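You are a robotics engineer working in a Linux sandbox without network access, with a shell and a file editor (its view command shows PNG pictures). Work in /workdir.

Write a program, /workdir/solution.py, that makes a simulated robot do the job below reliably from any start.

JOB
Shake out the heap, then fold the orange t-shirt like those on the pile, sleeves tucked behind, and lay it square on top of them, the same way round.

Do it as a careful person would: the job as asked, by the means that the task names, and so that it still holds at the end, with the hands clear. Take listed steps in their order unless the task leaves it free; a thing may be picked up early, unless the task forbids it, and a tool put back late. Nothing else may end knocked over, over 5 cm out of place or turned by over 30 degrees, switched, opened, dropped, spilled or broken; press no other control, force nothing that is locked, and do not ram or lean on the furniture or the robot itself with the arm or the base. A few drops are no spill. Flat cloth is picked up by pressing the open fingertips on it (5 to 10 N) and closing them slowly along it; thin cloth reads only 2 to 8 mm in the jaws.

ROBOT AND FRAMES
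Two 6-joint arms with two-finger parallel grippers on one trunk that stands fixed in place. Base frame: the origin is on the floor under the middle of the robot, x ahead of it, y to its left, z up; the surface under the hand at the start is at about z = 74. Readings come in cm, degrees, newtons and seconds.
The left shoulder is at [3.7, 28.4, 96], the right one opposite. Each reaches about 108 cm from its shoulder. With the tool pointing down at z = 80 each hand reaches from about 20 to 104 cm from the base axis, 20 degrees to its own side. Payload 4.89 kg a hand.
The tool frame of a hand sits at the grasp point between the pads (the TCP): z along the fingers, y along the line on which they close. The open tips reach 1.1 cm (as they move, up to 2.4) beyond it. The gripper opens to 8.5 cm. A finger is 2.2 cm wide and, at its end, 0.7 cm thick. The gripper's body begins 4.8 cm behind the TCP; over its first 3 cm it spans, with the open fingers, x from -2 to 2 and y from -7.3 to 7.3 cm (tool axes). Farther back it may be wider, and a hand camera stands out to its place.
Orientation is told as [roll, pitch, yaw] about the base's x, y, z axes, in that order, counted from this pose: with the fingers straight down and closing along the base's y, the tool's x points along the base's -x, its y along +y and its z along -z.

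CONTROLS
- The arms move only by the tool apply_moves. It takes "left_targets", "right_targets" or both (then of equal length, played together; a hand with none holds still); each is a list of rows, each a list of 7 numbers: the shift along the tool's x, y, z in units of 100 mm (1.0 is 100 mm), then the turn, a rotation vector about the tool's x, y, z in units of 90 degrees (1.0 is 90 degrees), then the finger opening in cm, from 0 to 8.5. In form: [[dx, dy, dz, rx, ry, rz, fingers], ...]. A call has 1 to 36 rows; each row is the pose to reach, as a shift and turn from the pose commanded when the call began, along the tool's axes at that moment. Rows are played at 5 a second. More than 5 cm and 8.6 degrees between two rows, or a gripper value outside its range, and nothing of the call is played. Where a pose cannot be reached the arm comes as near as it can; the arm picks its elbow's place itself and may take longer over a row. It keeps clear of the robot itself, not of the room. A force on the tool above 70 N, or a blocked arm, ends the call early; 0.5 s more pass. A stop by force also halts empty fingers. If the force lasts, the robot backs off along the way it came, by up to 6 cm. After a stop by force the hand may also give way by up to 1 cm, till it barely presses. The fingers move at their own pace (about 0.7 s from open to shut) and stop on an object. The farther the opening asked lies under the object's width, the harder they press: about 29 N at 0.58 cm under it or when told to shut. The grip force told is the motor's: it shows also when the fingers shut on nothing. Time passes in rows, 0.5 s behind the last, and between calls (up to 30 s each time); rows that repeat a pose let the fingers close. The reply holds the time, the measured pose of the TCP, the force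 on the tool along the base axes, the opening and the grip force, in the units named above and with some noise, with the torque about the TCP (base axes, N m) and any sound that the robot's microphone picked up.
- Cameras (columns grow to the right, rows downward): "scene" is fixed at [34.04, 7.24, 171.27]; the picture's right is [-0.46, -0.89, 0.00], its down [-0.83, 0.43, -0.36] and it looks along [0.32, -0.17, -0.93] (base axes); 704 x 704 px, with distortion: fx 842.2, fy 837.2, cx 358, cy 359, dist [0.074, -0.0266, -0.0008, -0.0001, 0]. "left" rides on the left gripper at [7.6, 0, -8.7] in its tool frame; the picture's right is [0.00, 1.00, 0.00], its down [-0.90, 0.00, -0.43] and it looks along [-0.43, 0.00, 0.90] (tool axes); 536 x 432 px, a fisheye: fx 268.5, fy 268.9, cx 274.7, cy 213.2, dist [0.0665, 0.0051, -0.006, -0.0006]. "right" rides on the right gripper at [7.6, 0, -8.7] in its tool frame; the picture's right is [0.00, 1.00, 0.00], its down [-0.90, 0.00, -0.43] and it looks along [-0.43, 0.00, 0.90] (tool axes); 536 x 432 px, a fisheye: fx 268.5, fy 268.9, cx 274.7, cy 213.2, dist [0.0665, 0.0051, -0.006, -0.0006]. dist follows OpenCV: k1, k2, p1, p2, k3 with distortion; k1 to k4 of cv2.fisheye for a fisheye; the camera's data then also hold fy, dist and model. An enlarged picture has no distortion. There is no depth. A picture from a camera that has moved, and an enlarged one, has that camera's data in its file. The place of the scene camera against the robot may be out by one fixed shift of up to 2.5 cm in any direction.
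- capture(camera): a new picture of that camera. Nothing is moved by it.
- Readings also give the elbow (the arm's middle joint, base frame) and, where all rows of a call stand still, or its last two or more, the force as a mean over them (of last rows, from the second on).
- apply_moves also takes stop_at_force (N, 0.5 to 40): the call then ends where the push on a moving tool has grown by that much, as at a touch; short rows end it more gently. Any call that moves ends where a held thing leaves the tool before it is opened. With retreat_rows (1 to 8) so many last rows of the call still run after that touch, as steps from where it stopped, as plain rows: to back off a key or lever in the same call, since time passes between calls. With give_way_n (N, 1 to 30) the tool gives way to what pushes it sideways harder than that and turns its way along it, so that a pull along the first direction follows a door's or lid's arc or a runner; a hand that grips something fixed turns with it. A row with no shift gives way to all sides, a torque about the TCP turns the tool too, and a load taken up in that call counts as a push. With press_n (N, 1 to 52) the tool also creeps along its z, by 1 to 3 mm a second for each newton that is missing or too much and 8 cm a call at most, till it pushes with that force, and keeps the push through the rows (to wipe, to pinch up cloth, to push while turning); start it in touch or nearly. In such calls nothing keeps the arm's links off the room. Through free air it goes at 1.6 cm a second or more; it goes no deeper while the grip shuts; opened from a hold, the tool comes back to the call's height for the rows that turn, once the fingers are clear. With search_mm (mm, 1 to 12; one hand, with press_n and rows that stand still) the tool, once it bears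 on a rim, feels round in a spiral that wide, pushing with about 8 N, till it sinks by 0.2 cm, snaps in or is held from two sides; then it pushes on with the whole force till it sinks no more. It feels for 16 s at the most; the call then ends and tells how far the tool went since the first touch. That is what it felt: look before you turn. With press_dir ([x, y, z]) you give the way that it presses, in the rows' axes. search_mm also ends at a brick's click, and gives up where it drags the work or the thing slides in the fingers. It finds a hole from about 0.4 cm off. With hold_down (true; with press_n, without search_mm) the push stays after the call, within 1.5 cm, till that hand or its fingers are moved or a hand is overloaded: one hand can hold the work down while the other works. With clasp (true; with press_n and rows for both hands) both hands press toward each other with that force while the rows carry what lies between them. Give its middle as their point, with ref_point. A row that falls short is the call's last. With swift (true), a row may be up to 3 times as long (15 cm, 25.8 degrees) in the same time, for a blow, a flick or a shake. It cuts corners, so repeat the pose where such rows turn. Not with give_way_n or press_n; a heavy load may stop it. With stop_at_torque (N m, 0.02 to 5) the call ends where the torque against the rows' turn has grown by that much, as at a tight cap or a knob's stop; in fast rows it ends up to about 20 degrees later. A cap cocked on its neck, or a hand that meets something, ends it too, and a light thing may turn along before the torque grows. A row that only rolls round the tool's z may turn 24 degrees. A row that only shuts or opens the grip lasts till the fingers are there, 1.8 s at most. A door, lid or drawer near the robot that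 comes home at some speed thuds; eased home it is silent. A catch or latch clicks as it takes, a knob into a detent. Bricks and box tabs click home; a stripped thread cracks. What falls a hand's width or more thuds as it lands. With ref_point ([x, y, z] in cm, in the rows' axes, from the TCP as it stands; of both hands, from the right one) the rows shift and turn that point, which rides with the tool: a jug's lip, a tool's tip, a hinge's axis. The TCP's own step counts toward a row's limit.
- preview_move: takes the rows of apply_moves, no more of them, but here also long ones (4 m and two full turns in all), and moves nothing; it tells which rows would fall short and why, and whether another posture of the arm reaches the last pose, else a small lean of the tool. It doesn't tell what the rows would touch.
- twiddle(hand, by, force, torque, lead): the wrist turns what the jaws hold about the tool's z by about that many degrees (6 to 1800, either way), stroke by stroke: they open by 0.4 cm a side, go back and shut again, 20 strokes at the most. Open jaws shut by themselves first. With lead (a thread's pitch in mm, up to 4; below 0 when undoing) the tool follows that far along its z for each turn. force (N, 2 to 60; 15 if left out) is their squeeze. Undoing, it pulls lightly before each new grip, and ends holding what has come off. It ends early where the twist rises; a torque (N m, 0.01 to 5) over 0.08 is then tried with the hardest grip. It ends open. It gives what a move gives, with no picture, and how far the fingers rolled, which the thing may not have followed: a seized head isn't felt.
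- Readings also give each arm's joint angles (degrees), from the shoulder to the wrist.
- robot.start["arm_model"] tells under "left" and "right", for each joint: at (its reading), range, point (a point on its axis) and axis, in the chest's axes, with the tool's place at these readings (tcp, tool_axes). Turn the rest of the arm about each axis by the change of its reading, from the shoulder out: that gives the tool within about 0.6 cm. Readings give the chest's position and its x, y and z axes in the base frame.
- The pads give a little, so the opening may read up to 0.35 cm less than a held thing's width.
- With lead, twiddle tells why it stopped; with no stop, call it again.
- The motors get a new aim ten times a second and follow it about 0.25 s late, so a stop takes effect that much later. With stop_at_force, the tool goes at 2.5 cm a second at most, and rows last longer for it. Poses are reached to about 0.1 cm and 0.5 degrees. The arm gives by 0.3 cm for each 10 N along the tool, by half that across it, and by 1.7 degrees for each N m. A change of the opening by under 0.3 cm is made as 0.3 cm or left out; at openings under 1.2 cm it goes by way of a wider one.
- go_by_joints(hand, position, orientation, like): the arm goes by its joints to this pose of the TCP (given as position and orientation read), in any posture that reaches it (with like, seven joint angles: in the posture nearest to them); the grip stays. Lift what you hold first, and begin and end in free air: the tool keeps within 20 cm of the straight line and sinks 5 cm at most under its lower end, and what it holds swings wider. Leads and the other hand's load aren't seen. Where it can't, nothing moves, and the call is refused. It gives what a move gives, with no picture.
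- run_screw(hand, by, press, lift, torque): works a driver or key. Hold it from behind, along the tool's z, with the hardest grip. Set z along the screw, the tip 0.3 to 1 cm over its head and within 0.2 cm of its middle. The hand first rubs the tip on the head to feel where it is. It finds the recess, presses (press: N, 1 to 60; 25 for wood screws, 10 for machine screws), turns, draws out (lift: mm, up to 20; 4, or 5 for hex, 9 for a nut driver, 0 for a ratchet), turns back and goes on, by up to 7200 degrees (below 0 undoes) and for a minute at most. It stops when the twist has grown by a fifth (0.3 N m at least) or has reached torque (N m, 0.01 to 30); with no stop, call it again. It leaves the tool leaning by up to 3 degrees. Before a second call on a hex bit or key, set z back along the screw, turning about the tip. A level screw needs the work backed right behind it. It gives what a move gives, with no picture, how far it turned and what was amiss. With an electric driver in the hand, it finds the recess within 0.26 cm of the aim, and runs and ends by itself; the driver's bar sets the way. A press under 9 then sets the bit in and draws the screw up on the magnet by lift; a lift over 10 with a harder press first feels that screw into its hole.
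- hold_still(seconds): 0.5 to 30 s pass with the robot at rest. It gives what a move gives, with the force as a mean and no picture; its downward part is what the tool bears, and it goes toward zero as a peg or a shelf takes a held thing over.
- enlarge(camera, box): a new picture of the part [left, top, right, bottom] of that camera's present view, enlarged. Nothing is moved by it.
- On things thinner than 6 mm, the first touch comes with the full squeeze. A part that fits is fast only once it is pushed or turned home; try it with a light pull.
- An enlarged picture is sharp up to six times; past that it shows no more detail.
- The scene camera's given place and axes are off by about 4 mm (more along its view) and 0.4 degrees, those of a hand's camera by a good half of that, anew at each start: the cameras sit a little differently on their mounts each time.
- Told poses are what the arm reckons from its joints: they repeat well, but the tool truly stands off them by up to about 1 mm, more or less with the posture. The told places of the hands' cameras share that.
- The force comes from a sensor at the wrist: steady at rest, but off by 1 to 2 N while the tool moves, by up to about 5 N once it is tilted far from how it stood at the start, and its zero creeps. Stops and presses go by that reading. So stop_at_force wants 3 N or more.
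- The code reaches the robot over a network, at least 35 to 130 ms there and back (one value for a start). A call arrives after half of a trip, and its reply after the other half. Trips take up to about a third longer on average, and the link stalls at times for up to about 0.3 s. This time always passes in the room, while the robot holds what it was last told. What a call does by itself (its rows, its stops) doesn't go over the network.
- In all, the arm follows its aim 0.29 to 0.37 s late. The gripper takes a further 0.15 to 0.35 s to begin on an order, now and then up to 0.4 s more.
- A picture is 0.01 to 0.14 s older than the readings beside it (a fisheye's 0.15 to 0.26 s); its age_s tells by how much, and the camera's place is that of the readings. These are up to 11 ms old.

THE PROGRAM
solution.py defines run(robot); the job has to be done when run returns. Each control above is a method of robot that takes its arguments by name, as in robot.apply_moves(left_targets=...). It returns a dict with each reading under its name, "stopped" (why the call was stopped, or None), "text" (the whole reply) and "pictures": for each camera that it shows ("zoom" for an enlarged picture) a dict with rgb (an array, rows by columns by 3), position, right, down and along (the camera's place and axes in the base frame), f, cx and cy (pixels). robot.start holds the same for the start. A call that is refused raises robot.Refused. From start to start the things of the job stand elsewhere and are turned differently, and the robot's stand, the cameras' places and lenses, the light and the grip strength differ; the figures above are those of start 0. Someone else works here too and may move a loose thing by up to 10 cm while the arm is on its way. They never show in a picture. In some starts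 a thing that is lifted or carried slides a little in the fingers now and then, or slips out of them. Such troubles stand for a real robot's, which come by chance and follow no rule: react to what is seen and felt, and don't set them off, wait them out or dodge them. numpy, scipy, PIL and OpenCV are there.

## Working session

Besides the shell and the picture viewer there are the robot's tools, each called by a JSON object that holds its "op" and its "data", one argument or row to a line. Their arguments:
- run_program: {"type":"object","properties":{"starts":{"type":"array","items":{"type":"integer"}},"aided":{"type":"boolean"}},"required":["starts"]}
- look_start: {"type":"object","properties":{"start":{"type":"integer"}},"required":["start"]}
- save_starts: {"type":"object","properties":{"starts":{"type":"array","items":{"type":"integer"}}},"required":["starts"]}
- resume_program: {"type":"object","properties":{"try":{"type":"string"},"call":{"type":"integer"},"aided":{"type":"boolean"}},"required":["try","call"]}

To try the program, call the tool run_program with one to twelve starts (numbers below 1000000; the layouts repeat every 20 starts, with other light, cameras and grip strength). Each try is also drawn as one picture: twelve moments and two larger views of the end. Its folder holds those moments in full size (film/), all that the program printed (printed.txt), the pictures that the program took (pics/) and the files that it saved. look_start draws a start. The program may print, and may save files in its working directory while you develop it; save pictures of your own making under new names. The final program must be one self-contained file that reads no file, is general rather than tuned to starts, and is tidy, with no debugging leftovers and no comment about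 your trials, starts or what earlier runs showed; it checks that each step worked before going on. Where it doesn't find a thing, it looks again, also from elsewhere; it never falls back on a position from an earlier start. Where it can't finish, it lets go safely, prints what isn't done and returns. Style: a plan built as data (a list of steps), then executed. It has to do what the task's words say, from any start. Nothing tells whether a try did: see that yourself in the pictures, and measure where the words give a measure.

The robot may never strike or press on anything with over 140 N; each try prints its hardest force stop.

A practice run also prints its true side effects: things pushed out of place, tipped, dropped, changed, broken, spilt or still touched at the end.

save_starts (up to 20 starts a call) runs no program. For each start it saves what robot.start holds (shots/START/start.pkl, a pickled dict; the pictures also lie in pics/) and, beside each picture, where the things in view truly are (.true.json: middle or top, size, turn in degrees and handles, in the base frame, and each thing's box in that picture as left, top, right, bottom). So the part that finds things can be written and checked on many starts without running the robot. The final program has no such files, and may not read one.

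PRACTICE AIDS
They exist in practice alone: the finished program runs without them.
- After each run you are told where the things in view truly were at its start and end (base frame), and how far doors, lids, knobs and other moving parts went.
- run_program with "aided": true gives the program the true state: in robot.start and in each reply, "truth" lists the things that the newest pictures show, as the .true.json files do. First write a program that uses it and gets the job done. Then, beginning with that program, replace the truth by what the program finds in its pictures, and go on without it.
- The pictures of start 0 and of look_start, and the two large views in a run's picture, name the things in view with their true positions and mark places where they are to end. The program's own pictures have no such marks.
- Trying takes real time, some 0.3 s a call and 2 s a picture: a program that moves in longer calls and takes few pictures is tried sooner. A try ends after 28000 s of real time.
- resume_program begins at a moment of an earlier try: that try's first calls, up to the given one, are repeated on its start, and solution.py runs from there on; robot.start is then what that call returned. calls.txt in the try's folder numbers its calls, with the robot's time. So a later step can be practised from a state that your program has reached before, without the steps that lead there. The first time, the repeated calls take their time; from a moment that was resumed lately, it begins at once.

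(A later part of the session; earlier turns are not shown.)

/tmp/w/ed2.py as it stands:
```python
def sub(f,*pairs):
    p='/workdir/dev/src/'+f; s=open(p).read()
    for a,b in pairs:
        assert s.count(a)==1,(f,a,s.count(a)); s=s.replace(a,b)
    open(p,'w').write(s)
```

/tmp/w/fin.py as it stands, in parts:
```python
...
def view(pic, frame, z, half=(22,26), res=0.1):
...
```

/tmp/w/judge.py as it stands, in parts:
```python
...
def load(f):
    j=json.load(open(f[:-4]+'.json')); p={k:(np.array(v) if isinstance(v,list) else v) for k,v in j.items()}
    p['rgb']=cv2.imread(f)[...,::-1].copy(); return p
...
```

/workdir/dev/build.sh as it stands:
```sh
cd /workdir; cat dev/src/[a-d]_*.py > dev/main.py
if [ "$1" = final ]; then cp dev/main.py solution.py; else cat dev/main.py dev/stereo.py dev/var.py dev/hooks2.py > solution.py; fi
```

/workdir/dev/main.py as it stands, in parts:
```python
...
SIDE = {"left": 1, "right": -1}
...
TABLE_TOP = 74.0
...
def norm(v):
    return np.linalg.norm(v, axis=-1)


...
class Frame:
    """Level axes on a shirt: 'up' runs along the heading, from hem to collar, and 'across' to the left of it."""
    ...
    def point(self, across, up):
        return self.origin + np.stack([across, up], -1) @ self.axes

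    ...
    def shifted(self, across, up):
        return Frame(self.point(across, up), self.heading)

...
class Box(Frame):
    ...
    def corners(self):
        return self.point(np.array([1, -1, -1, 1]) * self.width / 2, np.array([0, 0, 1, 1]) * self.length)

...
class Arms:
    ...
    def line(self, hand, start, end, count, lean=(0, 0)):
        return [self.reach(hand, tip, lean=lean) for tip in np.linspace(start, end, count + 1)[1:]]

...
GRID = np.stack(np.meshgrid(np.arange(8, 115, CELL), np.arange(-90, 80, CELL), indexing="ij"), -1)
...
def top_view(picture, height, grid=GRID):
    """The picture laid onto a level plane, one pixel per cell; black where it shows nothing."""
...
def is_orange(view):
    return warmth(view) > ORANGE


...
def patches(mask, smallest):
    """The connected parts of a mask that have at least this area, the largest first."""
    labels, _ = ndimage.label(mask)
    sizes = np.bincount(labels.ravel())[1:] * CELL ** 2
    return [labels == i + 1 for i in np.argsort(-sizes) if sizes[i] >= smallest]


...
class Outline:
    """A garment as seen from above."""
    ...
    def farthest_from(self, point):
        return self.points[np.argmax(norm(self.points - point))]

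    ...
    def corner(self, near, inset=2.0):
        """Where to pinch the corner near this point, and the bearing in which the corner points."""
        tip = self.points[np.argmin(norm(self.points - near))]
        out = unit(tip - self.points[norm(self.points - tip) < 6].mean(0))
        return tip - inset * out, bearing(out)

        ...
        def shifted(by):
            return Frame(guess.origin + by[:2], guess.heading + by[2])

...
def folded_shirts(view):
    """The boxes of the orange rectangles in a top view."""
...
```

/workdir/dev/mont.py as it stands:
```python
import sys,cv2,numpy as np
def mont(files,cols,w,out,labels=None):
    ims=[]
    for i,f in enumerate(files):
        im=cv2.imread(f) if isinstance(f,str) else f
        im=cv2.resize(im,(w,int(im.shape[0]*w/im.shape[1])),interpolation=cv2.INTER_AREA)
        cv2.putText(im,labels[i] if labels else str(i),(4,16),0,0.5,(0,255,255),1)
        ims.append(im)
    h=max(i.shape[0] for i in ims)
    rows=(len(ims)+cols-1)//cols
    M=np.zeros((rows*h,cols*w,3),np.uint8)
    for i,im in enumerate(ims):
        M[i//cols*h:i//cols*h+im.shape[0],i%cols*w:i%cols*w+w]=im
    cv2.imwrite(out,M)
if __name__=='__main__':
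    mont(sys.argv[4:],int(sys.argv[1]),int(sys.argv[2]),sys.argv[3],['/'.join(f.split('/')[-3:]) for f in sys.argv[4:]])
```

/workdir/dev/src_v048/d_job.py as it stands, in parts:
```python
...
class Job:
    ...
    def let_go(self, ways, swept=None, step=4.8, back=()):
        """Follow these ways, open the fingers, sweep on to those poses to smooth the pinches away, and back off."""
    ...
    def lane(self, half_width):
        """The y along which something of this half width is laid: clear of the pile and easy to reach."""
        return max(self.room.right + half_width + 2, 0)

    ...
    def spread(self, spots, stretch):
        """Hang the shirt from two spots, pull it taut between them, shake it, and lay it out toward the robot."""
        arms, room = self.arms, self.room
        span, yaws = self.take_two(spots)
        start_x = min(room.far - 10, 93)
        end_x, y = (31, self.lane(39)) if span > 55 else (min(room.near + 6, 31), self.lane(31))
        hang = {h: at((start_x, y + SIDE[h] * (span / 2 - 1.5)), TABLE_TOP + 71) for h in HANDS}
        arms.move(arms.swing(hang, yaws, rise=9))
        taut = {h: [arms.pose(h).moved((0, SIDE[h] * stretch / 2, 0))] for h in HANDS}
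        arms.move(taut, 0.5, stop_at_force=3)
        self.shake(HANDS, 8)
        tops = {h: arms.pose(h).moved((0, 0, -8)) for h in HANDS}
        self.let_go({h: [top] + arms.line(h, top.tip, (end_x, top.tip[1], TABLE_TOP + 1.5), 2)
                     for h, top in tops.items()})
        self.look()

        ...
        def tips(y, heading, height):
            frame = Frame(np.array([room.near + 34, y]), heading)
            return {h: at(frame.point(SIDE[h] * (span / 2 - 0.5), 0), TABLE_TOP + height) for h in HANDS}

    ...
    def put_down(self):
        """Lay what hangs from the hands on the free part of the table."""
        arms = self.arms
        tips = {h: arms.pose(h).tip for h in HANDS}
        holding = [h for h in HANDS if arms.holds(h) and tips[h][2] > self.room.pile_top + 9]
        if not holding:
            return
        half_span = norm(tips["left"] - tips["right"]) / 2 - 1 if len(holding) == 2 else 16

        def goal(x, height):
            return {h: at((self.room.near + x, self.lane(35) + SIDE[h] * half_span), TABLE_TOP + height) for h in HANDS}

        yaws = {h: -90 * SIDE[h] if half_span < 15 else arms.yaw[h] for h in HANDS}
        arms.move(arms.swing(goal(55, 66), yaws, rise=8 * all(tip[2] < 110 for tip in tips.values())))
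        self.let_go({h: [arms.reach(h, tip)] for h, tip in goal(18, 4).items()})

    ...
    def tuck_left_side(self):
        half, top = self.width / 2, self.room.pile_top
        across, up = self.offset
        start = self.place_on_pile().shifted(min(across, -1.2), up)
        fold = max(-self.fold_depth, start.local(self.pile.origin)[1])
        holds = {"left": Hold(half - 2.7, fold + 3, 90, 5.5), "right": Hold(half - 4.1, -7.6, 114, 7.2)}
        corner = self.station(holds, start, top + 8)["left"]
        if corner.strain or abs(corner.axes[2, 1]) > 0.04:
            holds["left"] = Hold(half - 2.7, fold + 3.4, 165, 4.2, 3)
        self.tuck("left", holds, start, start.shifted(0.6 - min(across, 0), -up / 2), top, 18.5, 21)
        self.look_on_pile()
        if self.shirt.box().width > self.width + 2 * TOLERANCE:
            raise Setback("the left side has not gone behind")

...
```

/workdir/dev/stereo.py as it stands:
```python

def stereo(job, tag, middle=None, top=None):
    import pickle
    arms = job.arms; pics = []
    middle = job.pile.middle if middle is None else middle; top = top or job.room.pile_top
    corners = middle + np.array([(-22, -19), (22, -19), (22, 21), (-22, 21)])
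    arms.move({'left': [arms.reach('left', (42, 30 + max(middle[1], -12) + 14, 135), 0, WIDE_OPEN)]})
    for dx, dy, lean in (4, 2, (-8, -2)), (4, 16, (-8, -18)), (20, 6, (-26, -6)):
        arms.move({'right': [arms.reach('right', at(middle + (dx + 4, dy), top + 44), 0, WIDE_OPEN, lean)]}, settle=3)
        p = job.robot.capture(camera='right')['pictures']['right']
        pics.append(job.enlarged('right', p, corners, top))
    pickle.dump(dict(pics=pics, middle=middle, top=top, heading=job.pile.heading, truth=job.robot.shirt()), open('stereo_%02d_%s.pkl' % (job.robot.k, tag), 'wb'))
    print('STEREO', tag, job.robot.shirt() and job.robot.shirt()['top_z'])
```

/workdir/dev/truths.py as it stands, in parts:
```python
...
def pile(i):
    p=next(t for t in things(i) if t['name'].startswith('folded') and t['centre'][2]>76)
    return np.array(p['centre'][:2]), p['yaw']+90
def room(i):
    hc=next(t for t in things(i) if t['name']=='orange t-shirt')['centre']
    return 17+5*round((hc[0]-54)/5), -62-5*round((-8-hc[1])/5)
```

View /tmp/w/a.png

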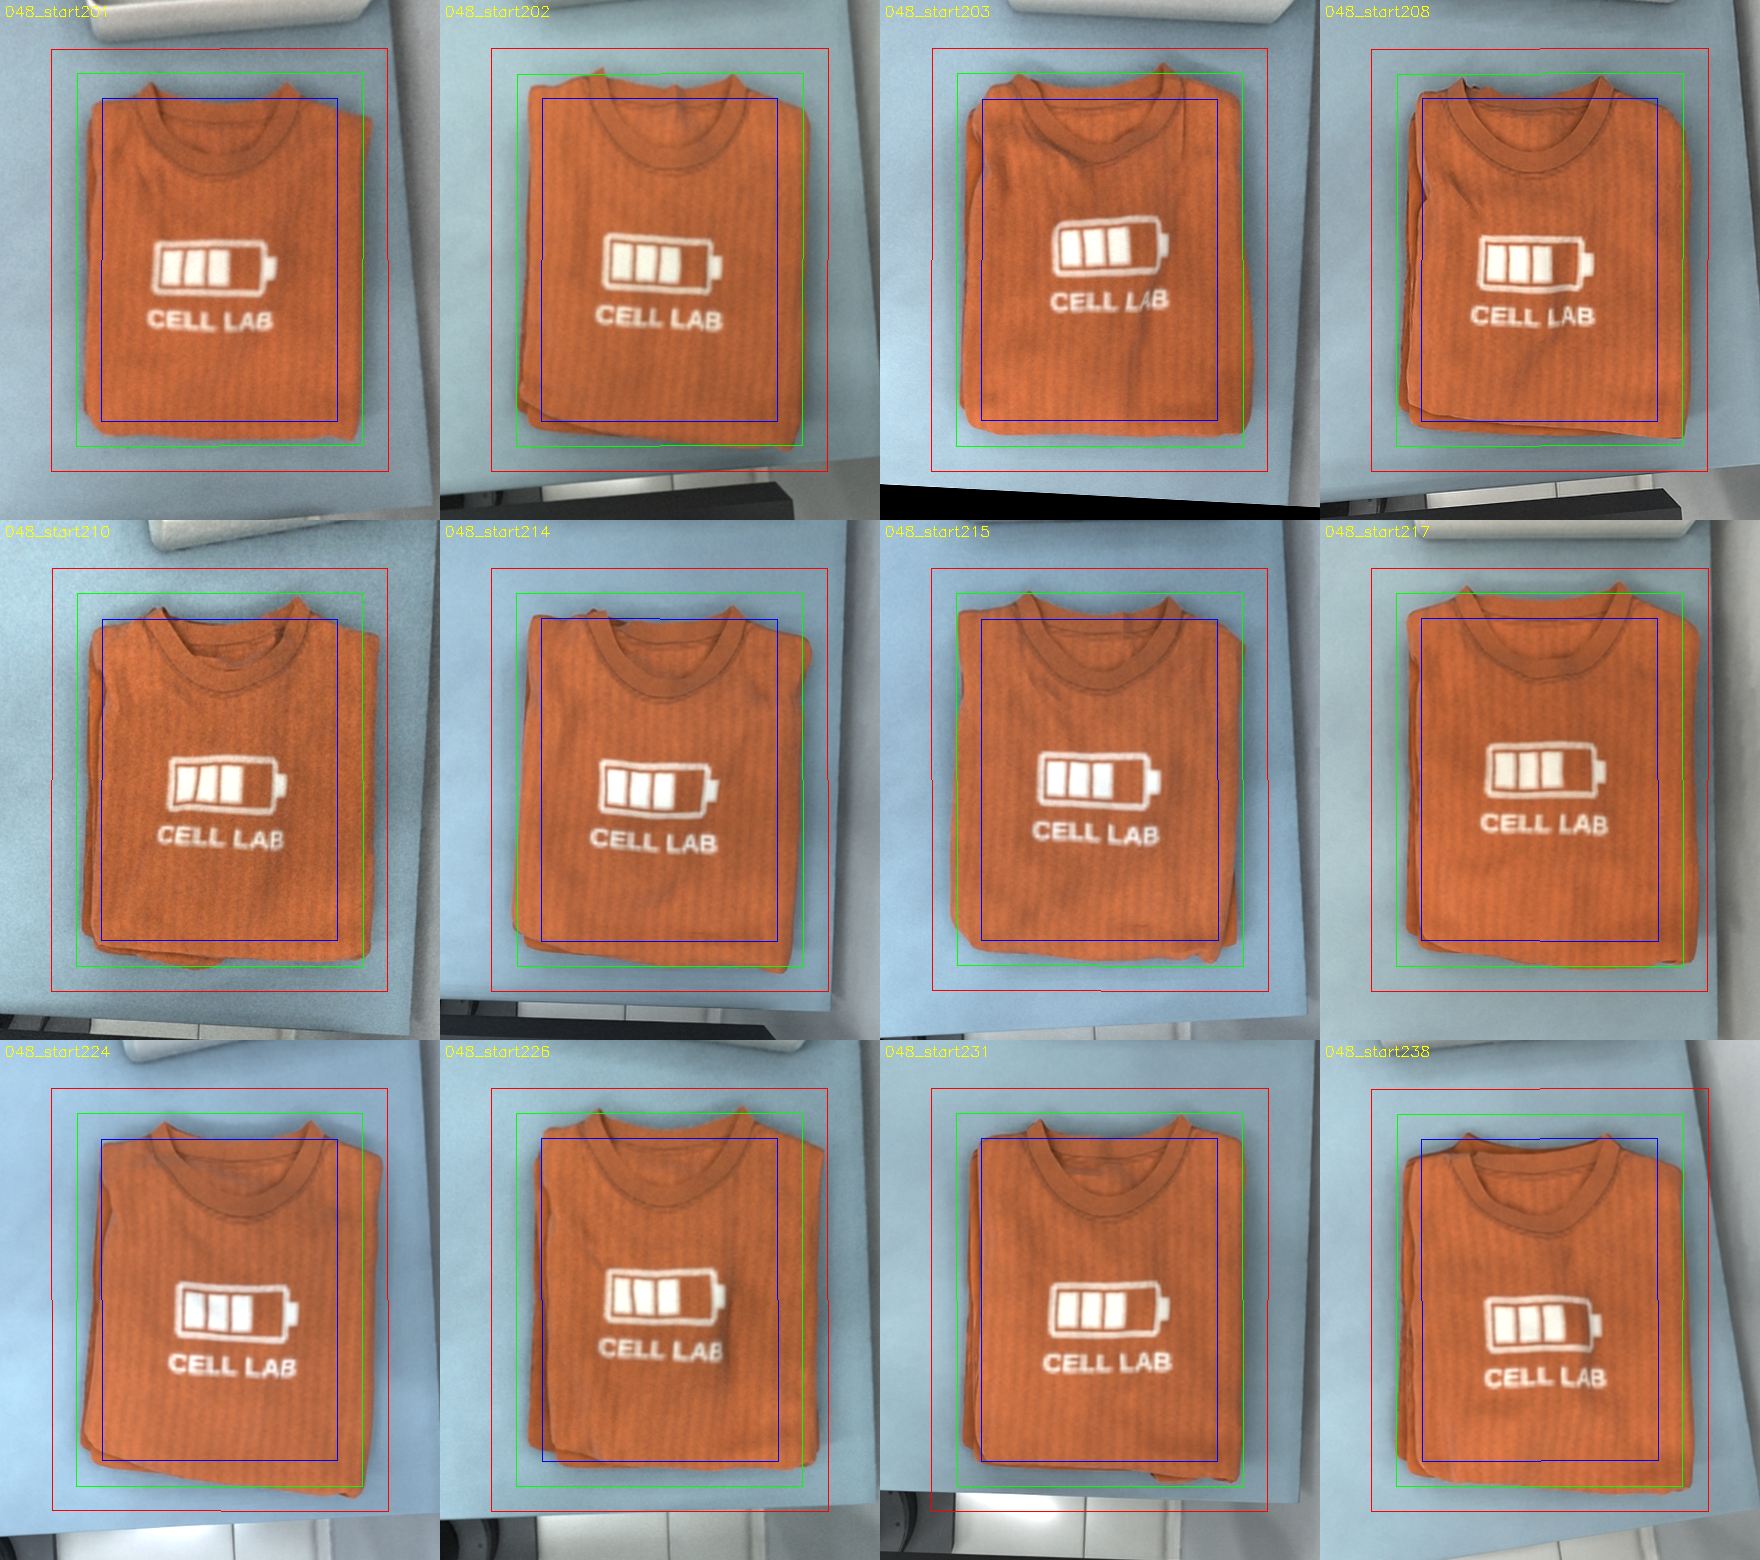

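```bash
cd /workdir; grep -n -i 'stop\|limit' runs/048_start226/calls.txt | cut -c1-260 | head -20; sed -n 36,62p runs/048_start226/calls.txt | cut -c1-260; ls runs/048_start226/pics | head -120 | tr '\n' ' '; ls runs/048_start226/film
```

```text
36 90.3 s apply_moves
37 90.4 s capture
38 90.4 s capture
39 90.6 s enlarge
40 94.7 s apply_moves
41 98.2 s apply_moves
42 100.4 s apply_moves
43 105.3 s apply_moves
44 110.7 s apply_moves
45 113.0 s apply_moves
46 117.9 s apply_moves
47 119.2 s apply_moves
48 122.4 s apply_moves
49 124.3 s apply_moves
50 127.5 s apply_moves
51 129.4 s apply_moves
52 129.4 s capture
53 129.5 s capture
54 129.7 s enlarge
55 133.6 s apply_moves
56 137.1 s apply_moves
57 140.2 s apply_moves
58 144.9 s apply_moves
59 147.9 s apply_moves
60 153.9 s apply_moves
61 156.0 s apply_moves
62 160.7 s apply_moves
000_left.json 000_left.png 000_right.json 000_right.png 000_scene.json 000_scene.png 002_left.json 002_left.png 003_right.json 003_right.png 012_left.json 012_left.png 013_right.json 013_right.png 016_right.json 016_right.png 017_zoom.json 017_zoom.png 019_left.json 019_left.png 020_right.json 020_right.png 021_zoom.json 021_zoom.png 035_left.json 035_left.png 036_right.json 036_right.png 037_zoom.json 037_zoom.png 050_left.json 050_left.png 051_right.json 051_right.png 052_zoom.json 052_zoom.png 070_left.json 070_left.png 071_right.json 071_right.png 072_zoom.json 072_zoom.png 084_left.json 084_left.png 085_right.json 085_right.png 086_zoom.json 086_zoom.png 098_left.json 098_left.png 099_right.json 099_right.png 100_zoom.json 100_zoom.png 113_left.json 113_left.png 114_right.json 114_right.png 115_zoom.json 115_zoom.png 127_left.json 127_left.png 128_right.json 128_right.png 129_zoom.json 129_zoom.png 139_left.json 139_left.png 140_right.json 140_right.png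 141_zoom.json 141_zoom.png 152_left.json 152_left.png 153_right.json 153_right.png 154_zoom.json 154_zoom.png 164_left.json 164_left.png 165_right.json 165_right.png 166_zoom.json 166_zoom.png 175_left.json 175_left.png 176_right.json 176_right.png 177_zoom.json 177_zoom.png 179_left.json 179_left.png 180_right.json 180_right.png 182_right.json 182_right.png 183_zoom.json 183_zoom.png 192_right.json 192_right.png 193_zoom.json 193_zoom.png 202_right.json 202_right.png 203_zoom.json 203_zoom.png 211_right.json 211_right.png 212_zoom.json 212_zoom.png 00_0s.png
01_26s.png
02_46s.png
03_75s.png
04_105s.png
05_128s.png
06_164s.png
07_199s.png
08_252s.png
09_319s.png
10_379s.png
11_466s.png
```

View /workdir/runs/048_start226/film.png

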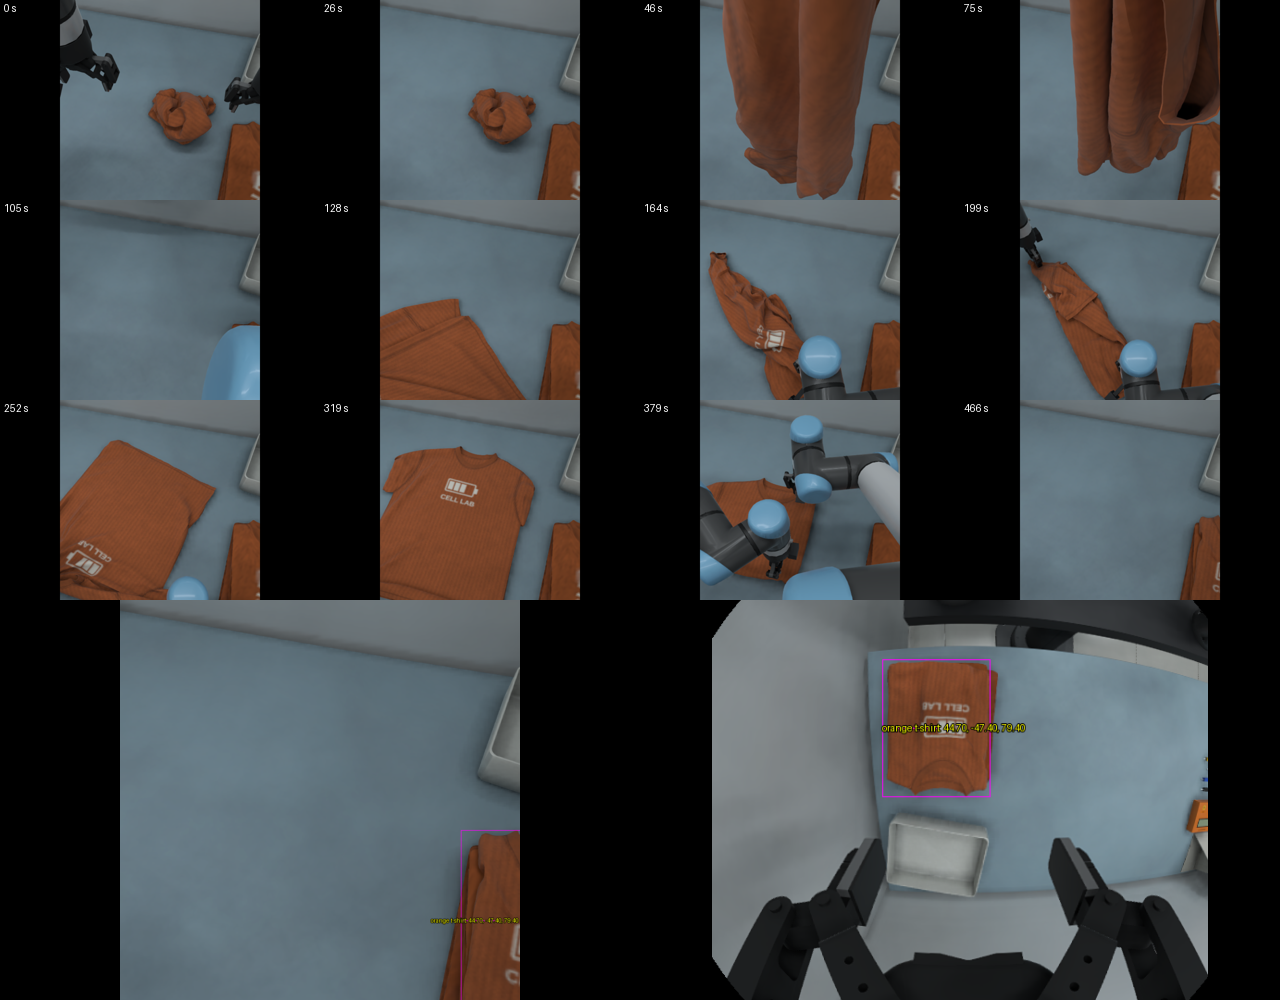

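```bash
cd /workdir; cat /tmp/w/fk.sh; ls dev /tmp/w | head -150 | tr '\n' ' '; cat dev/hooks2.py; cat dev/var.py
```

```text
for s in "$@"; do ( timeout 250 python3 /tmp/w/t.py $s 2>&1 | sed 's/F\[0.0, 0.0, 0.0\]//g; s/np.float64//g' | grep -v "^ *$" > /tmp/w/fk$s.txt ) & 
if (( ++n % 2 == 0 )); then wait; fi; done; wait
for s in "$@"; do echo == $s; grep -E '!!|Could|Error|FLAW|folded on|Not done' /tmp/w/fk$s.txt | cut -c1-270 | head -12; done
/tmp/w: a.png b.png bias.py c.py chk.py cl.py cl2.py cl3.py col.py corners.py e50.py ed.py ed2.py f fin.py fk.sh fk0.txt fk1.txt fk10.txt fk12.txt fk13.txt fk14.txt fk15.txt fk16.txt fk18.txt fk19.txt fk2.txt fk3.txt fk4.txt fk5.txt fk7.txt fk8.txt fk9.txt flat.py full.py hemchk.py hf.py judge.py last.sh look01_final.pkl look01_heap.pkl look01_start.pkl look01_tablefinal.pkl look02_drag.pkl look02_hem.pkl look03_drag.pkl look03_half.pkl look03_tuck.pkl look04_diag.pkl look04_tuck.pkl look05_final.pkl look05_side.pkl look05_sleeves.pkl look05_tuck.pkl look06_final.pkl look06_hem.pkl look06_side.pkl look07_sidefold.pkl look07_sleevefold.pkl look08_sidefold.pkl look08_sleevefold.pkl look09_final.pkl look09_hemfold.pkl look10_final.pkl lt.py m0.py mkst.py off.py off0.py off040.txt off041.txt ov.py p.py pm.py r.py r2.py r3.py r4.py r9.sh res.sh seg.py seq.py show.py show2.py st.py state.pkl sum.sh sv.py t.py th.py tmpl.py tr.py tv.py v6.sh v7.sh v9.sh z.png zoom.py  dev: build.sh bx.sh core.py e1.py e2.py e3.py e4.py e5.py e6.py e7.py fake.py hooks.py hooks2.py kin.py lib0.py lib1.py m.png m2.png m_left.png m_right.png m_scene.png main.py mkres.py mont.py piles.py src src_v017 src_v021 src_v025 src_v033 src_v040 src_v041 src_v044 src_v048 stereo.py truths.py var.py vis.py x1.py x2.py x2b.py x3.py x4.py x5.py x6.py x6v.py x7.py x7v.py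 x8.py 

import time as _time, pickle as _pickle
class _Spy:
    def __init__(self, robot):
        self._r = robot; self.start = robot.start; self.Refused = robot.Refused; self.n = 0; self.clock = robot.start['clock']; self.truth = robot.start.get('truth'); self.pics = {}; self.k = 0; self.step = ''
    def shirt(self):
        return next((t for t in (self.truth or []) if t['name'] == 'orange t-shirt'), None)
    def __getattr__(self, name):
        f = getattr(self._r, name)
        def call(**kw):
            t = _time.time(); r = f(**kw); self.n += 1
            if r.get('truth') and any(t['name'] == 'orange t-shirt' for t in r['truth']): self.truth = r['truth']
            self.pics.update(r.get('pictures') or {})
            if name == 'apply_moves':
                hs = [h for h in ('left', 'right') if h + '_targets' in kw]
                print('   #%d rows %d t %.1f +%.1f real %.0f' % (self.n, len(kw[hs[0] + '_targets']), r['clock'], r['clock'] - self.clock, _time.time() - t),
                      *['%s %s %s o%.2f F%s' % (h[0].upper(), np.round(r[h + '_position'], 1).tolist(), np.round(r[h + '_orientation']).astype(int).tolist(), r[h + '_opening'], r[h + '_wrist_force']) for h in hs],
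                      {k: v for k, v in kw.items() if 'targets' not in k} or '', (r['stopped'] or '')[:90],
                      *[l for l in r['text'].split('\n') if not l.startswith(('left_', 'right_', 'chest', 'clock', 'left joints', 'right joints', 'stopped', 'stops so'))])
            self.clock = r.get('clock', self.clock)
            return r
        return call
def _dump(job, kind, o):
    s = job.robot; s.k += 1
    _pickle.dump(dict(pics=dict(s.pics), truth=s.truth, room=dict(job.room.__dict__), call=s.n, pile=dict(job.pile.__dict__), neck=job.neck and dict(job.neck.__dict__), depth=job.fold_depth, pile_top=job.room.pile_top, before=job.pile_picture if kind == 'final' else None), open('look%02d_%s.pkl' % (s.k, kind), 'wb'))
    t = s.shirt()
    print('LOOK', s.k, kind, 'call', s.n, 'area', o and o.area, t and (t['own_corners'], t['neck'], t['lies_open'], t['top_z']))
def _wrap(name, after=None, before=None):
    f = getattr(Job, name)
    def g(self, *a, **k):
        if before: before(self, *a)
        r = f(self, *a, **k)
        if after: after(self, r)
        return r
    setattr(Job, name, g)
_wrap('find_shirt', lambda j, o: _dump(j, j.robot.step, o))
_wrap('find_on_pile', lambda j, o: _dump(j, 'final', o))
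_wrap('measure_pile', lambda j, o: print('PILE', j.pile.middle.round(2), j.pile, j.room))
def _neck(j, r):
    b, u = j.shirt.box(), j.stack.box(); d = cv2.distanceTransform((j.stack.mask & ~j.shirt.mask).astype(np.uint8), cv2.DIST_L2, 5).max() * CELL * 2
    print('ONPILE mid', r.round(1), 'turn %.1f' % (j.neck.heading - j.pile.heading), 'edge', j.right_edge()[::5].round(1), 'box %.1f x %.1f' % (b.width, b.length), 'stack %.1f x %.1f' % (u.width, u.length), 'bare %.1f out %.1f crease %.1f' % (d, b.beyond(j.shirt.points).max(), area(creases(j.stack.view) & j.stack.mask)))
_wrap('look_on_pile', _neck)
_wrap('find_folds', lambda j, d: print('FOLDS depth %.1f' % d, j.neck.origin.round(1), round(j.neck.heading, 1), 'edges', j.shirt.extents(j.neck, 0, np.arange(2 - d, -4, 4)).T.round(1).tolist()))
_wrap('turn_round', None, lambda j, *a: print('TURN ROUND'))
def _insist(self, neat, complaint):
    if not neat:
        print('FLAW', complaint)
        if STRICT and not self.last_round: raise Setback(complaint)
Job.insist = _insist
def _named(step):
    f = step.action
    def g(job, *a):
        job.robot.step = f.__name__.replace('_', '') + ''.join(a); print('STEP', step.name, 'call', job.robot.n, 't', job.robot.clock)
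        return f(job, *a)
    step.action = g
for _s in PLAN: _named(_s)
_run = run
def run(robot):
    try:
        spy = _Spy(robot); configure(spy); _run(spy)
    finally:
        print('.' * 10 + '\n' + (' ' * 199 + '\n') * 14)
STRICT = False
def configure(robot): pass
```

```bash
cd /workdir; python3 - <<'E'
import sys; sys.path[:0]=['/workdir/dev','/tmp/w']
import cv2
from mont import mont
d='runs/048_start226/'
fs=['pics/050_left.png','pics/051_right.png','film/04_105s.png','pics/070_left.png','pics/071_right.png','pics/013_right.png']
mont([cv2.imread(d+f) for f in fs],3,600,'/tmp/w/a.png',fs)
E
```

```text
(no output)
```

View /tmp/w/a.png

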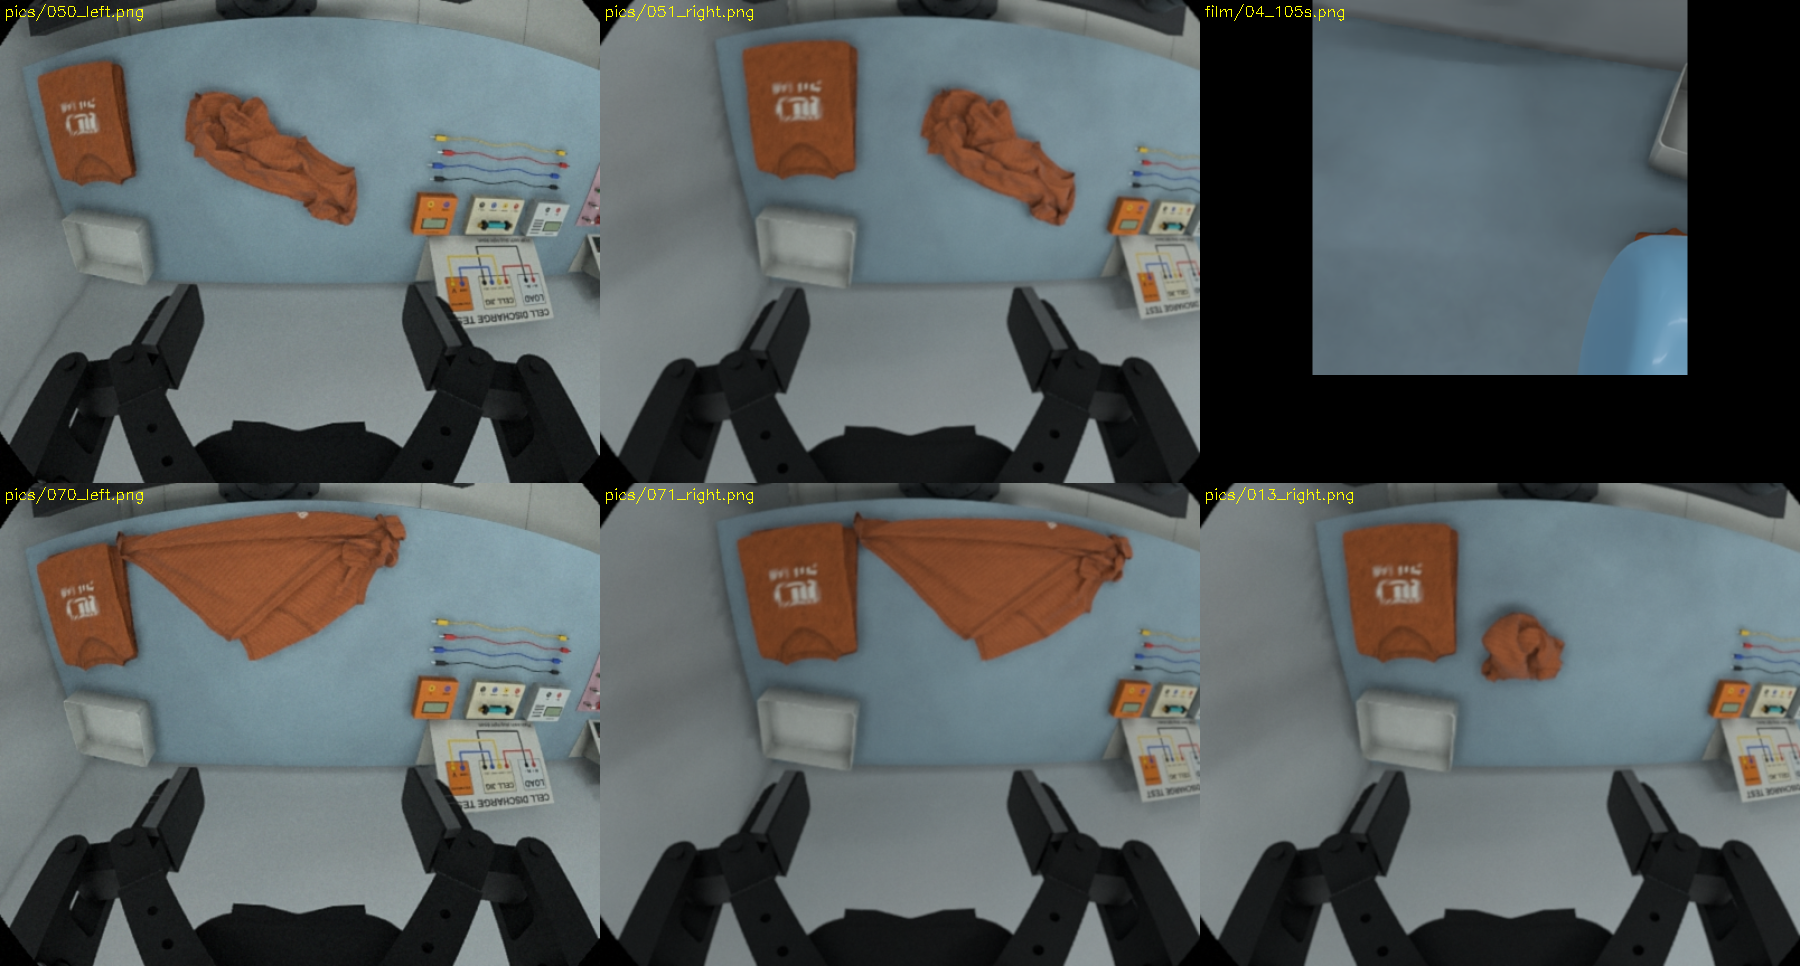

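```bash
cd /workdir; cat > /tmp/w/rej.py <<'E'
import sys; sys.path[:0]=['/workdir/dev','/tmp/w']
from judge import *
ims=[];labs=[]
for s,n in (202,218),(217,235),(224,170),(224,326),(226,183),(226,212),(224,641),(238,184):
    pic=load('/workdir/runs/048_start%d/pics/%03d_zoom.png'%(s,n)); c,h=truths.pile(s); fr=Frame(c,h)
    im,P=view(pic,fr,78.8)
    for g,col in (0,(0,255,0)),(2.5,(0,0,255)):
        cv2.polylines(im,[P(fr.point(np.array([1,-1,-1,1])*(14.3+g),np.array([-1,-1,1,1])*(18.6+g)))],True,col,1)
    ims.append(im); labs.append('%d %d'%(s,n))
mont(ims,4,440,'/tmp/w/a.png',labs)
E
python3 /tmp/w/rej.py
python3 - <<'E'
import sys; sys.path[:0]=['/workdir/dev','/tmp/w']
from judge import *
d='/workdir/runs/048_start226/pics/'
p=load(d+'052_zoom.png'); v=top_view(p,74.4); o=Outline(patches(is_orange(v)&(GRID[...,1]>-28),100)[0],v)
a=o.farthest_from(o.middle); b=o.farthest_from(a); print('span',norm(o.corner(a)[0]-o.corner(b)[0]))
box=folded_shirts(top_view(load(d+'017_zoom.png'),76.9))[0]; print('pile',box.corners.round(1))
E
```

```text
span 52.32565080100089
pile [[ 28.5 -30.4]
 [ 26.8 -58.1]
 [ 62.4 -60.3]
 [ 64.1 -32.6]]
```

View /tmp/w/a.png

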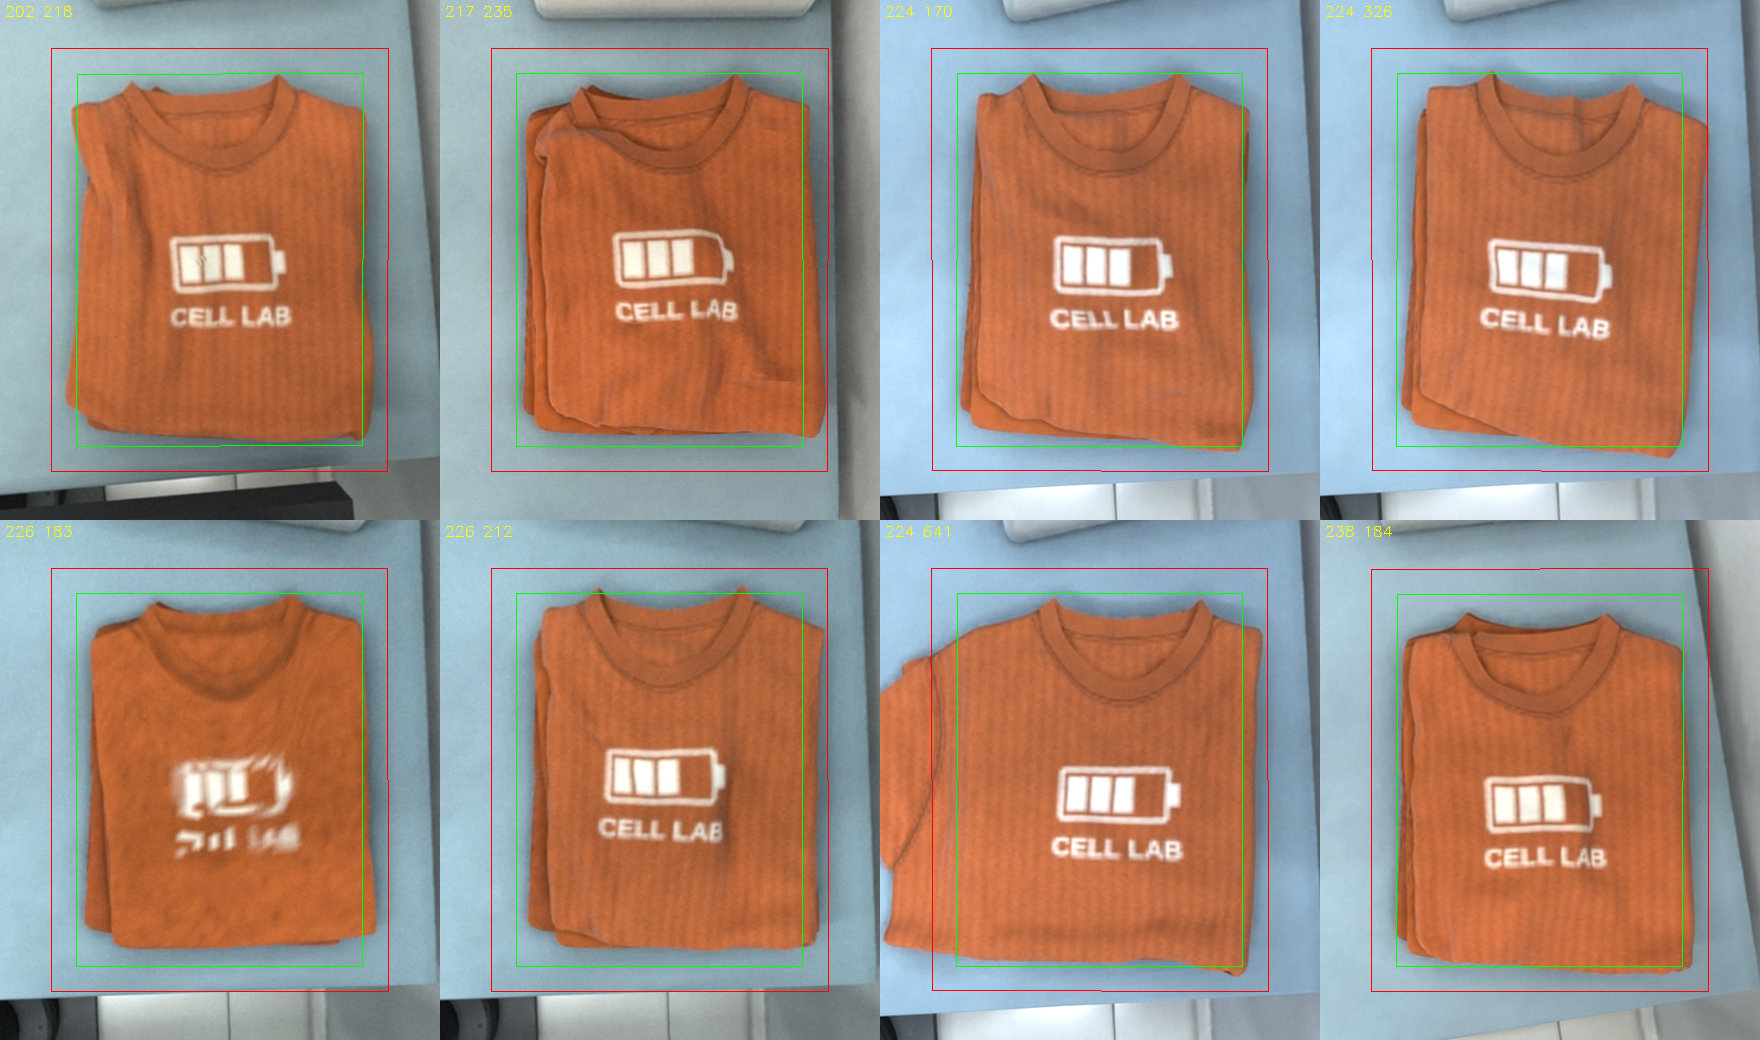

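```bash
cd /workdir; cat > /tmp/w/e51.py <<'E'
import sys; sys.path.insert(0,'/tmp/w')
from ed2 import sub
sub('d_job.py',
('''        self.let_go({h: [top] + arms.line(h, top.tip, (end_x, top.tip[1], TABLE_TOP + 1.5), 2)
''','''        off_pile = max(room.right + 2 - tops["right"].tip[1], 0)
        self.let_go({h: [top] + arms.line(h, top.tip, (end_x, top.tip[1] + off_pile, TABLE_TOP + 1.5), 2)
'''),
('''        half_span = norm(tips["left"] - tips["right"]) / 2 - 1 if len(holding) == 2 else 16
''','''        half_span = norm(tips["left"] - tips["right"]) / 2 - 1 if len(holding) == 2 else 16
        y = self.lane(max(half_span, 35))
'''),
("self.lane(35) + SIDE[h] * half_span","y + SIDE[h] * half_span"),
("start.shifted(0.6 - min(across, 0), -up / 2)","start.shifted(1 - min(across, 0), -up / 2)"),
)
E
python3 /tmp/w/e51.py; diff -r dev/src_v048 dev/src; sh dev/build.sh; cat /tmp/w/t.py; bash /tmp/w/fk.sh 6 4 19 5 2>&1 | tail -30
```

```text
diff -r dev/src_v048/d_job.py dev/src/d_job.py
275c275,276
<         self.let_go({h: [top] + arms.line(h, top.tip, (end_x, top.tip[1], TABLE_TOP + 1.5), 2)
---
>         off_pile = max(room.right + 2 - tops["right"].tip[1], 0)
>         self.let_go({h: [top] + arms.line(h, top.tip, (end_x, top.tip[1] + off_pile, TABLE_TOP + 1.5), 2)
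301a303
>         y = self.lane(max(half_span, 35))
304c306
<             return {h: at((self.room.near + x, self.lane(35) + SIDE[h] * half_span), TABLE_TOP + height) for h in HANDS}
---
>             return {h: at((self.room.near + x, y + SIDE[h] * half_span), TABLE_TOP + height) for h in HANDS}
503c505
<         self.tuck("left", holds, start, start.shifted(0.6 - min(across, 0), -up / 2), top, 18.5, 21)
---
>         self.tuck("left", holds, start, start.shifted(1 - min(across, 0), -up / 2), top, 18.5, 21)
import sys,os; sys.path[:0]=['/workdir','/workdir/dev']; os.makedirs('/tmp/w/f',exist_ok=True); os.chdir('/tmp/w/f')
import solution as S, numpy as np, cv2, truths, pickle, glob
from fake import Fake
st=int(sys.argv[1]); first=int(sys.argv[2]) if len(sys.argv)>2 else 0
near,wall=truths.room(st); pc,ph=truths.pile(st)
def shape(o,a,L=65,W=30,pr=True):
    half=np.array([(0,0),(7.2,-1.3),(8.5,.2),(14,2.6),(20.5,5.6),(28,10),(28.7,28),(23.4,27),(23.4,65)]); half=np.minimum(half,(W,L)); T=np.r_[half,half[::-1]*[-1,1]]
    fr=S.Frame(np.array(o,float),a); m=np.zeros(S.GRID.shape[:2],np.uint8)
    def fill(T,v): cv2.fillPoly(m,[((fr.point(T[:,0],-T[:,1])-S.GRID[0,0])/S.CELL)[:,::-1].astype(np.int32)],v)
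    fill(T,1)
    if pr: fill(np.array([(-5,14),(5,14),(5,20),(-5,20)]),0)
    return S.Outline(m>0, np.where(m[...,None]>0,np.uint8([200,90,40]),np.uint8([190,190,200])))
def real(k):
    f=glob.glob(f'/workdir/runs/005_start{st}/look0{k}*') or glob.glob(f'/workdir/runs/005_start0/look0{k}*')
    d=pickle.load(open(f[0],'rb')); r=d['room']
    z=(S.GRID[...,1]>r['right'])&((S.GRID[...,1]<r['left']-1)|(S.GRID[...,0]<r['near']+25))
    return S.Outline(S.patches(S.is_orange(S.top_view(d['pics']['zoom'],74.4))&z,10)[0], S.top_view(d["pics"]["zoom"],74.4))
cnt={}
def find_shirt(self,th):
    next(self.overviews()); s=self.robot.step; k=cnt[s]=cnt.get(s,0)+1; y=self.lane(31)
    if s=='shakeout': return real(k)
    if s=='openup': return real(4) if k==1 else shape((near+66,y),0,pr=False)
    if s=='layflat': return [shape((near+66,y),0,pr=False),shape((near+34,-61),-90),shape((near+66,y),0)][k-1+(cnt['openup']>1 or st==5)]
    if s=='foldlowerhalf': return shape((72,y),0,36.3)
    return shape((72,y),0,36.3,13.2)
S.Job.find_shirt=find_shirt
def note(self,p):
    self.pile=S.Box(pc-17.9*S.toward(ph),ph-2,28,35.5); self.room.right=self.pile.corners[:,1].max()+2; self.room.wall=self.pile.corners[:,1].min()-2; return True
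S.Job.note_pile=note; S.surface_height=lambda *a:77.9; S.table_edges=lambda v:(near+.7,near+80.5)
S.things_on_table=lambda v,r:(S.GRID[...,1]>wall+117)
S.Job.enlarged=lambda *a:None
def onpile(self):
    k=cnt['p']=cnt.get('p',0)+1
    self.view_pile(); f=self.place_on_pile().shifted(4 if k==1 and st in (4,16,19) else -1.5,0); self.stack=shape(f.origin+1.3*f.axes[1]*0,f.heading,36.3,14); return self.stack
S.Job.find_on_pile=onpile
_feel=S.Job.feel_pile_top
def feel(self): _feel(self); self.room.pile_top=77.9
S.Job.feel_pile_top=feel
if first: del S.PLAN[1:first]
S.run(Fake(st))
== 6
FLAW the fold is not at the pile's length
   #111 rows 3 t 256.2 +1.3 real 0 L [31.7, -31.9, 80.7] [0, 4, -4] o5.50  R [55.3, -34.4, 80.2] [0, 0, 20] o7.20  {'stop_at_force': 20}  !! ARMS r2 w3-w2 1.6
   #112 rows 8 t 258.5 +2.3 real 0 L [31.6, -34.7, 80.8] [0, 4, -4] o0.70  R [56.6, -37.8, 80.8] [0, 0, 20] o0.70  {'press_n': 7}  !! ARMS r0 w3-w2 1.6
The shirt lies folded on the pile.
== 4
FLAW the fold is not at the pile's length
The shirt lies folded on the pile.
== 19
FLAW the fold is not at the pile's length
   #111 rows 3 t 261.4 +1.3 real 0 R [42.4, -69.0, 81.1] [0, 0, 0] o5.50  {'stop_at_force': 20}  !! WALL r1 right body 0.7
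   #112 rows 8 t 263.7 +2.3 real 0 R [42.5, -66.3, 81.2] [0, 0, 0] o0.70  {'press_n': 7}  !! WALL r0 right body 0.7
   #114 rows 7 t 267.5 +2.1 real 0 R [42.0, -68.3, 91.7] [-32, 0, 0] o4.30    !! WALL r3 right body 0.9
   #125 rows 36 t 300.6 +7.9 real 0 R [43.9, -68.8, 87.1] [0, -4, 0] o4.00    !! WALL r35 right body 0.9
   #126 rows 36 t 308.5 +7.9 real 0 R [46.9, -52.0, 87.1] [0, 0, 0] o4.00    !! WALL r0 right body 0.9
The shirt lies folded on the pile.
== 5
FLAW the fold is not at the pile's length
The shirt lies folded on the pile.
```

```bash
cd /workdir; cp dev/var.py /tmp/w/var_keep.py; printf 'STRICT = False\ndef configure(robot):\n    global MOST_SETBACKS\n    MOST_SETBACKS = 0\n    PLAN[:] = [PLAN[0], PLAN[2]]\n' > dev/var.py; sh dev/build.sh; cp /tmp/w/var_keep.py dev/var.py
```

```text
(no output)
```

{"op": "resume_program", "data": {
  "try": "048_start226",
  "call": 36,
  "aided": true
}}

```text
start 226: the program crashed; ended at 114 s after 13 calls; force stops 0; side effects: none; picture: runs/049_start226/film.png
truly, at the start (base frame, cm): orange t-shirt middle [59.8, -13.8, 79.4], its own corners (two of the hem, then the upper outer ends) [[68.0, -17.8, 74.2], [65.5, -16.0, 74.2], [68.6, -9.0, 76.6], [67.5, -9.7, 74.1]], the middle of its top edge [56.8, -12.8, 82.7], 10% lying open; folded orange t-shirt middle [45.6, -45.0, 76.9], turned -92.0 degrees; folded orange t-shirt middle [47.3, -45.0, 74.9], turned -95.0 degrees
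truly, at the end (base frame, cm): orange t-shirt middle [59.8, 9.7, 76.0], its own corners (two of the hem, then the upper outer ends) [[41.0, -9.6, 76.1], [53.6, -8.0, 75.3], [75.2, 21.5, 77.8], [44.0, -2.3, 78.1]], the middle of its top edge [58.1, 23.5, 74.2], 27% lying open
                                                                                                                                                                       
                                                                                                                                                                                                       
                                                                                                                                                                                                       
                                                                                                                                                                                                       
                                                                                                                                                                                                       
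                                                                                                                                                                                                       
                                                                                                                                                                                                       
                                                                                                                                                                                                       
                                                                                                                                                                                                       

Traceback (most recent call last):
  File "solution.py", line 1177, in run
    spy = _Spy(robot); configure(spy); _run(spy)
                                       ~~~~^^^^^
  File "solution.py", line 1085, in run
    step.action(job)
    ~~~~~~~~~~~^^^^^
  File "solution.py", line 1171, in g
    return f(job, *a)
  File "solution.py", line 904, in open_up
    end = self.shirt.farthest_from(self.shirt.middle)
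          ^^^^^^^^^^^^^^^^^^^^^^^^
AttributeError: 'NoneType' object has no attribute 'farthest_from'
```

```bash
cd /workdir; printf 'STRICT = False\ndef configure(robot):\n    global MOST_SETBACKS\n    MOST_SETBACKS = 0\n    PLAN[:] = [PLAN[0], Step("look", Job.look), PLAN[2]]\n' > dev/var.py; sh dev/build.sh; cp /tmp/w/var_keep.py dev/var.py
```

```text
(no output)
```

{"op": "resume_program", "data": {
  "try": "048_start226",
  "call": 36,
  "aided": true
}}

```text
start 226: the program ran to its end; ended at 151 s after 29 calls; force stops 0; side effects: none; picture: runs/050_start226/film.png
truly, at the start (base frame, cm): orange t-shirt middle [59.8, -13.8, 79.4], its own corners (two of the hem, then the upper outer ends) [[68.0, -17.8, 74.2], [65.5, -16.0, 74.2], [68.6, -9.0, 76.6], [67.5, -9.7, 74.1]], the middle of its top edge [56.8, -12.8, 82.7], 10% lying open; folded orange t-shirt middle [45.6, -45.0, 76.9], turned -92.0 degrees; folded orange t-shirt middle [47.3, -45.0, 74.9], turned -95.0 degrees
truly, at the end (base frame, cm): orange t-shirt middle [38.2, 14.2, 75.0], its own corners (two of the hem, then the upper outer ends) [[26.2, -26.5, 74.7], [56.2, -1.3, 74.6], [36.1, 42.8, 76.6], [64.3, 9.0, 74.1]], the middle of its top edge [40.7, 38.1, 74.2], 49% lying open
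```

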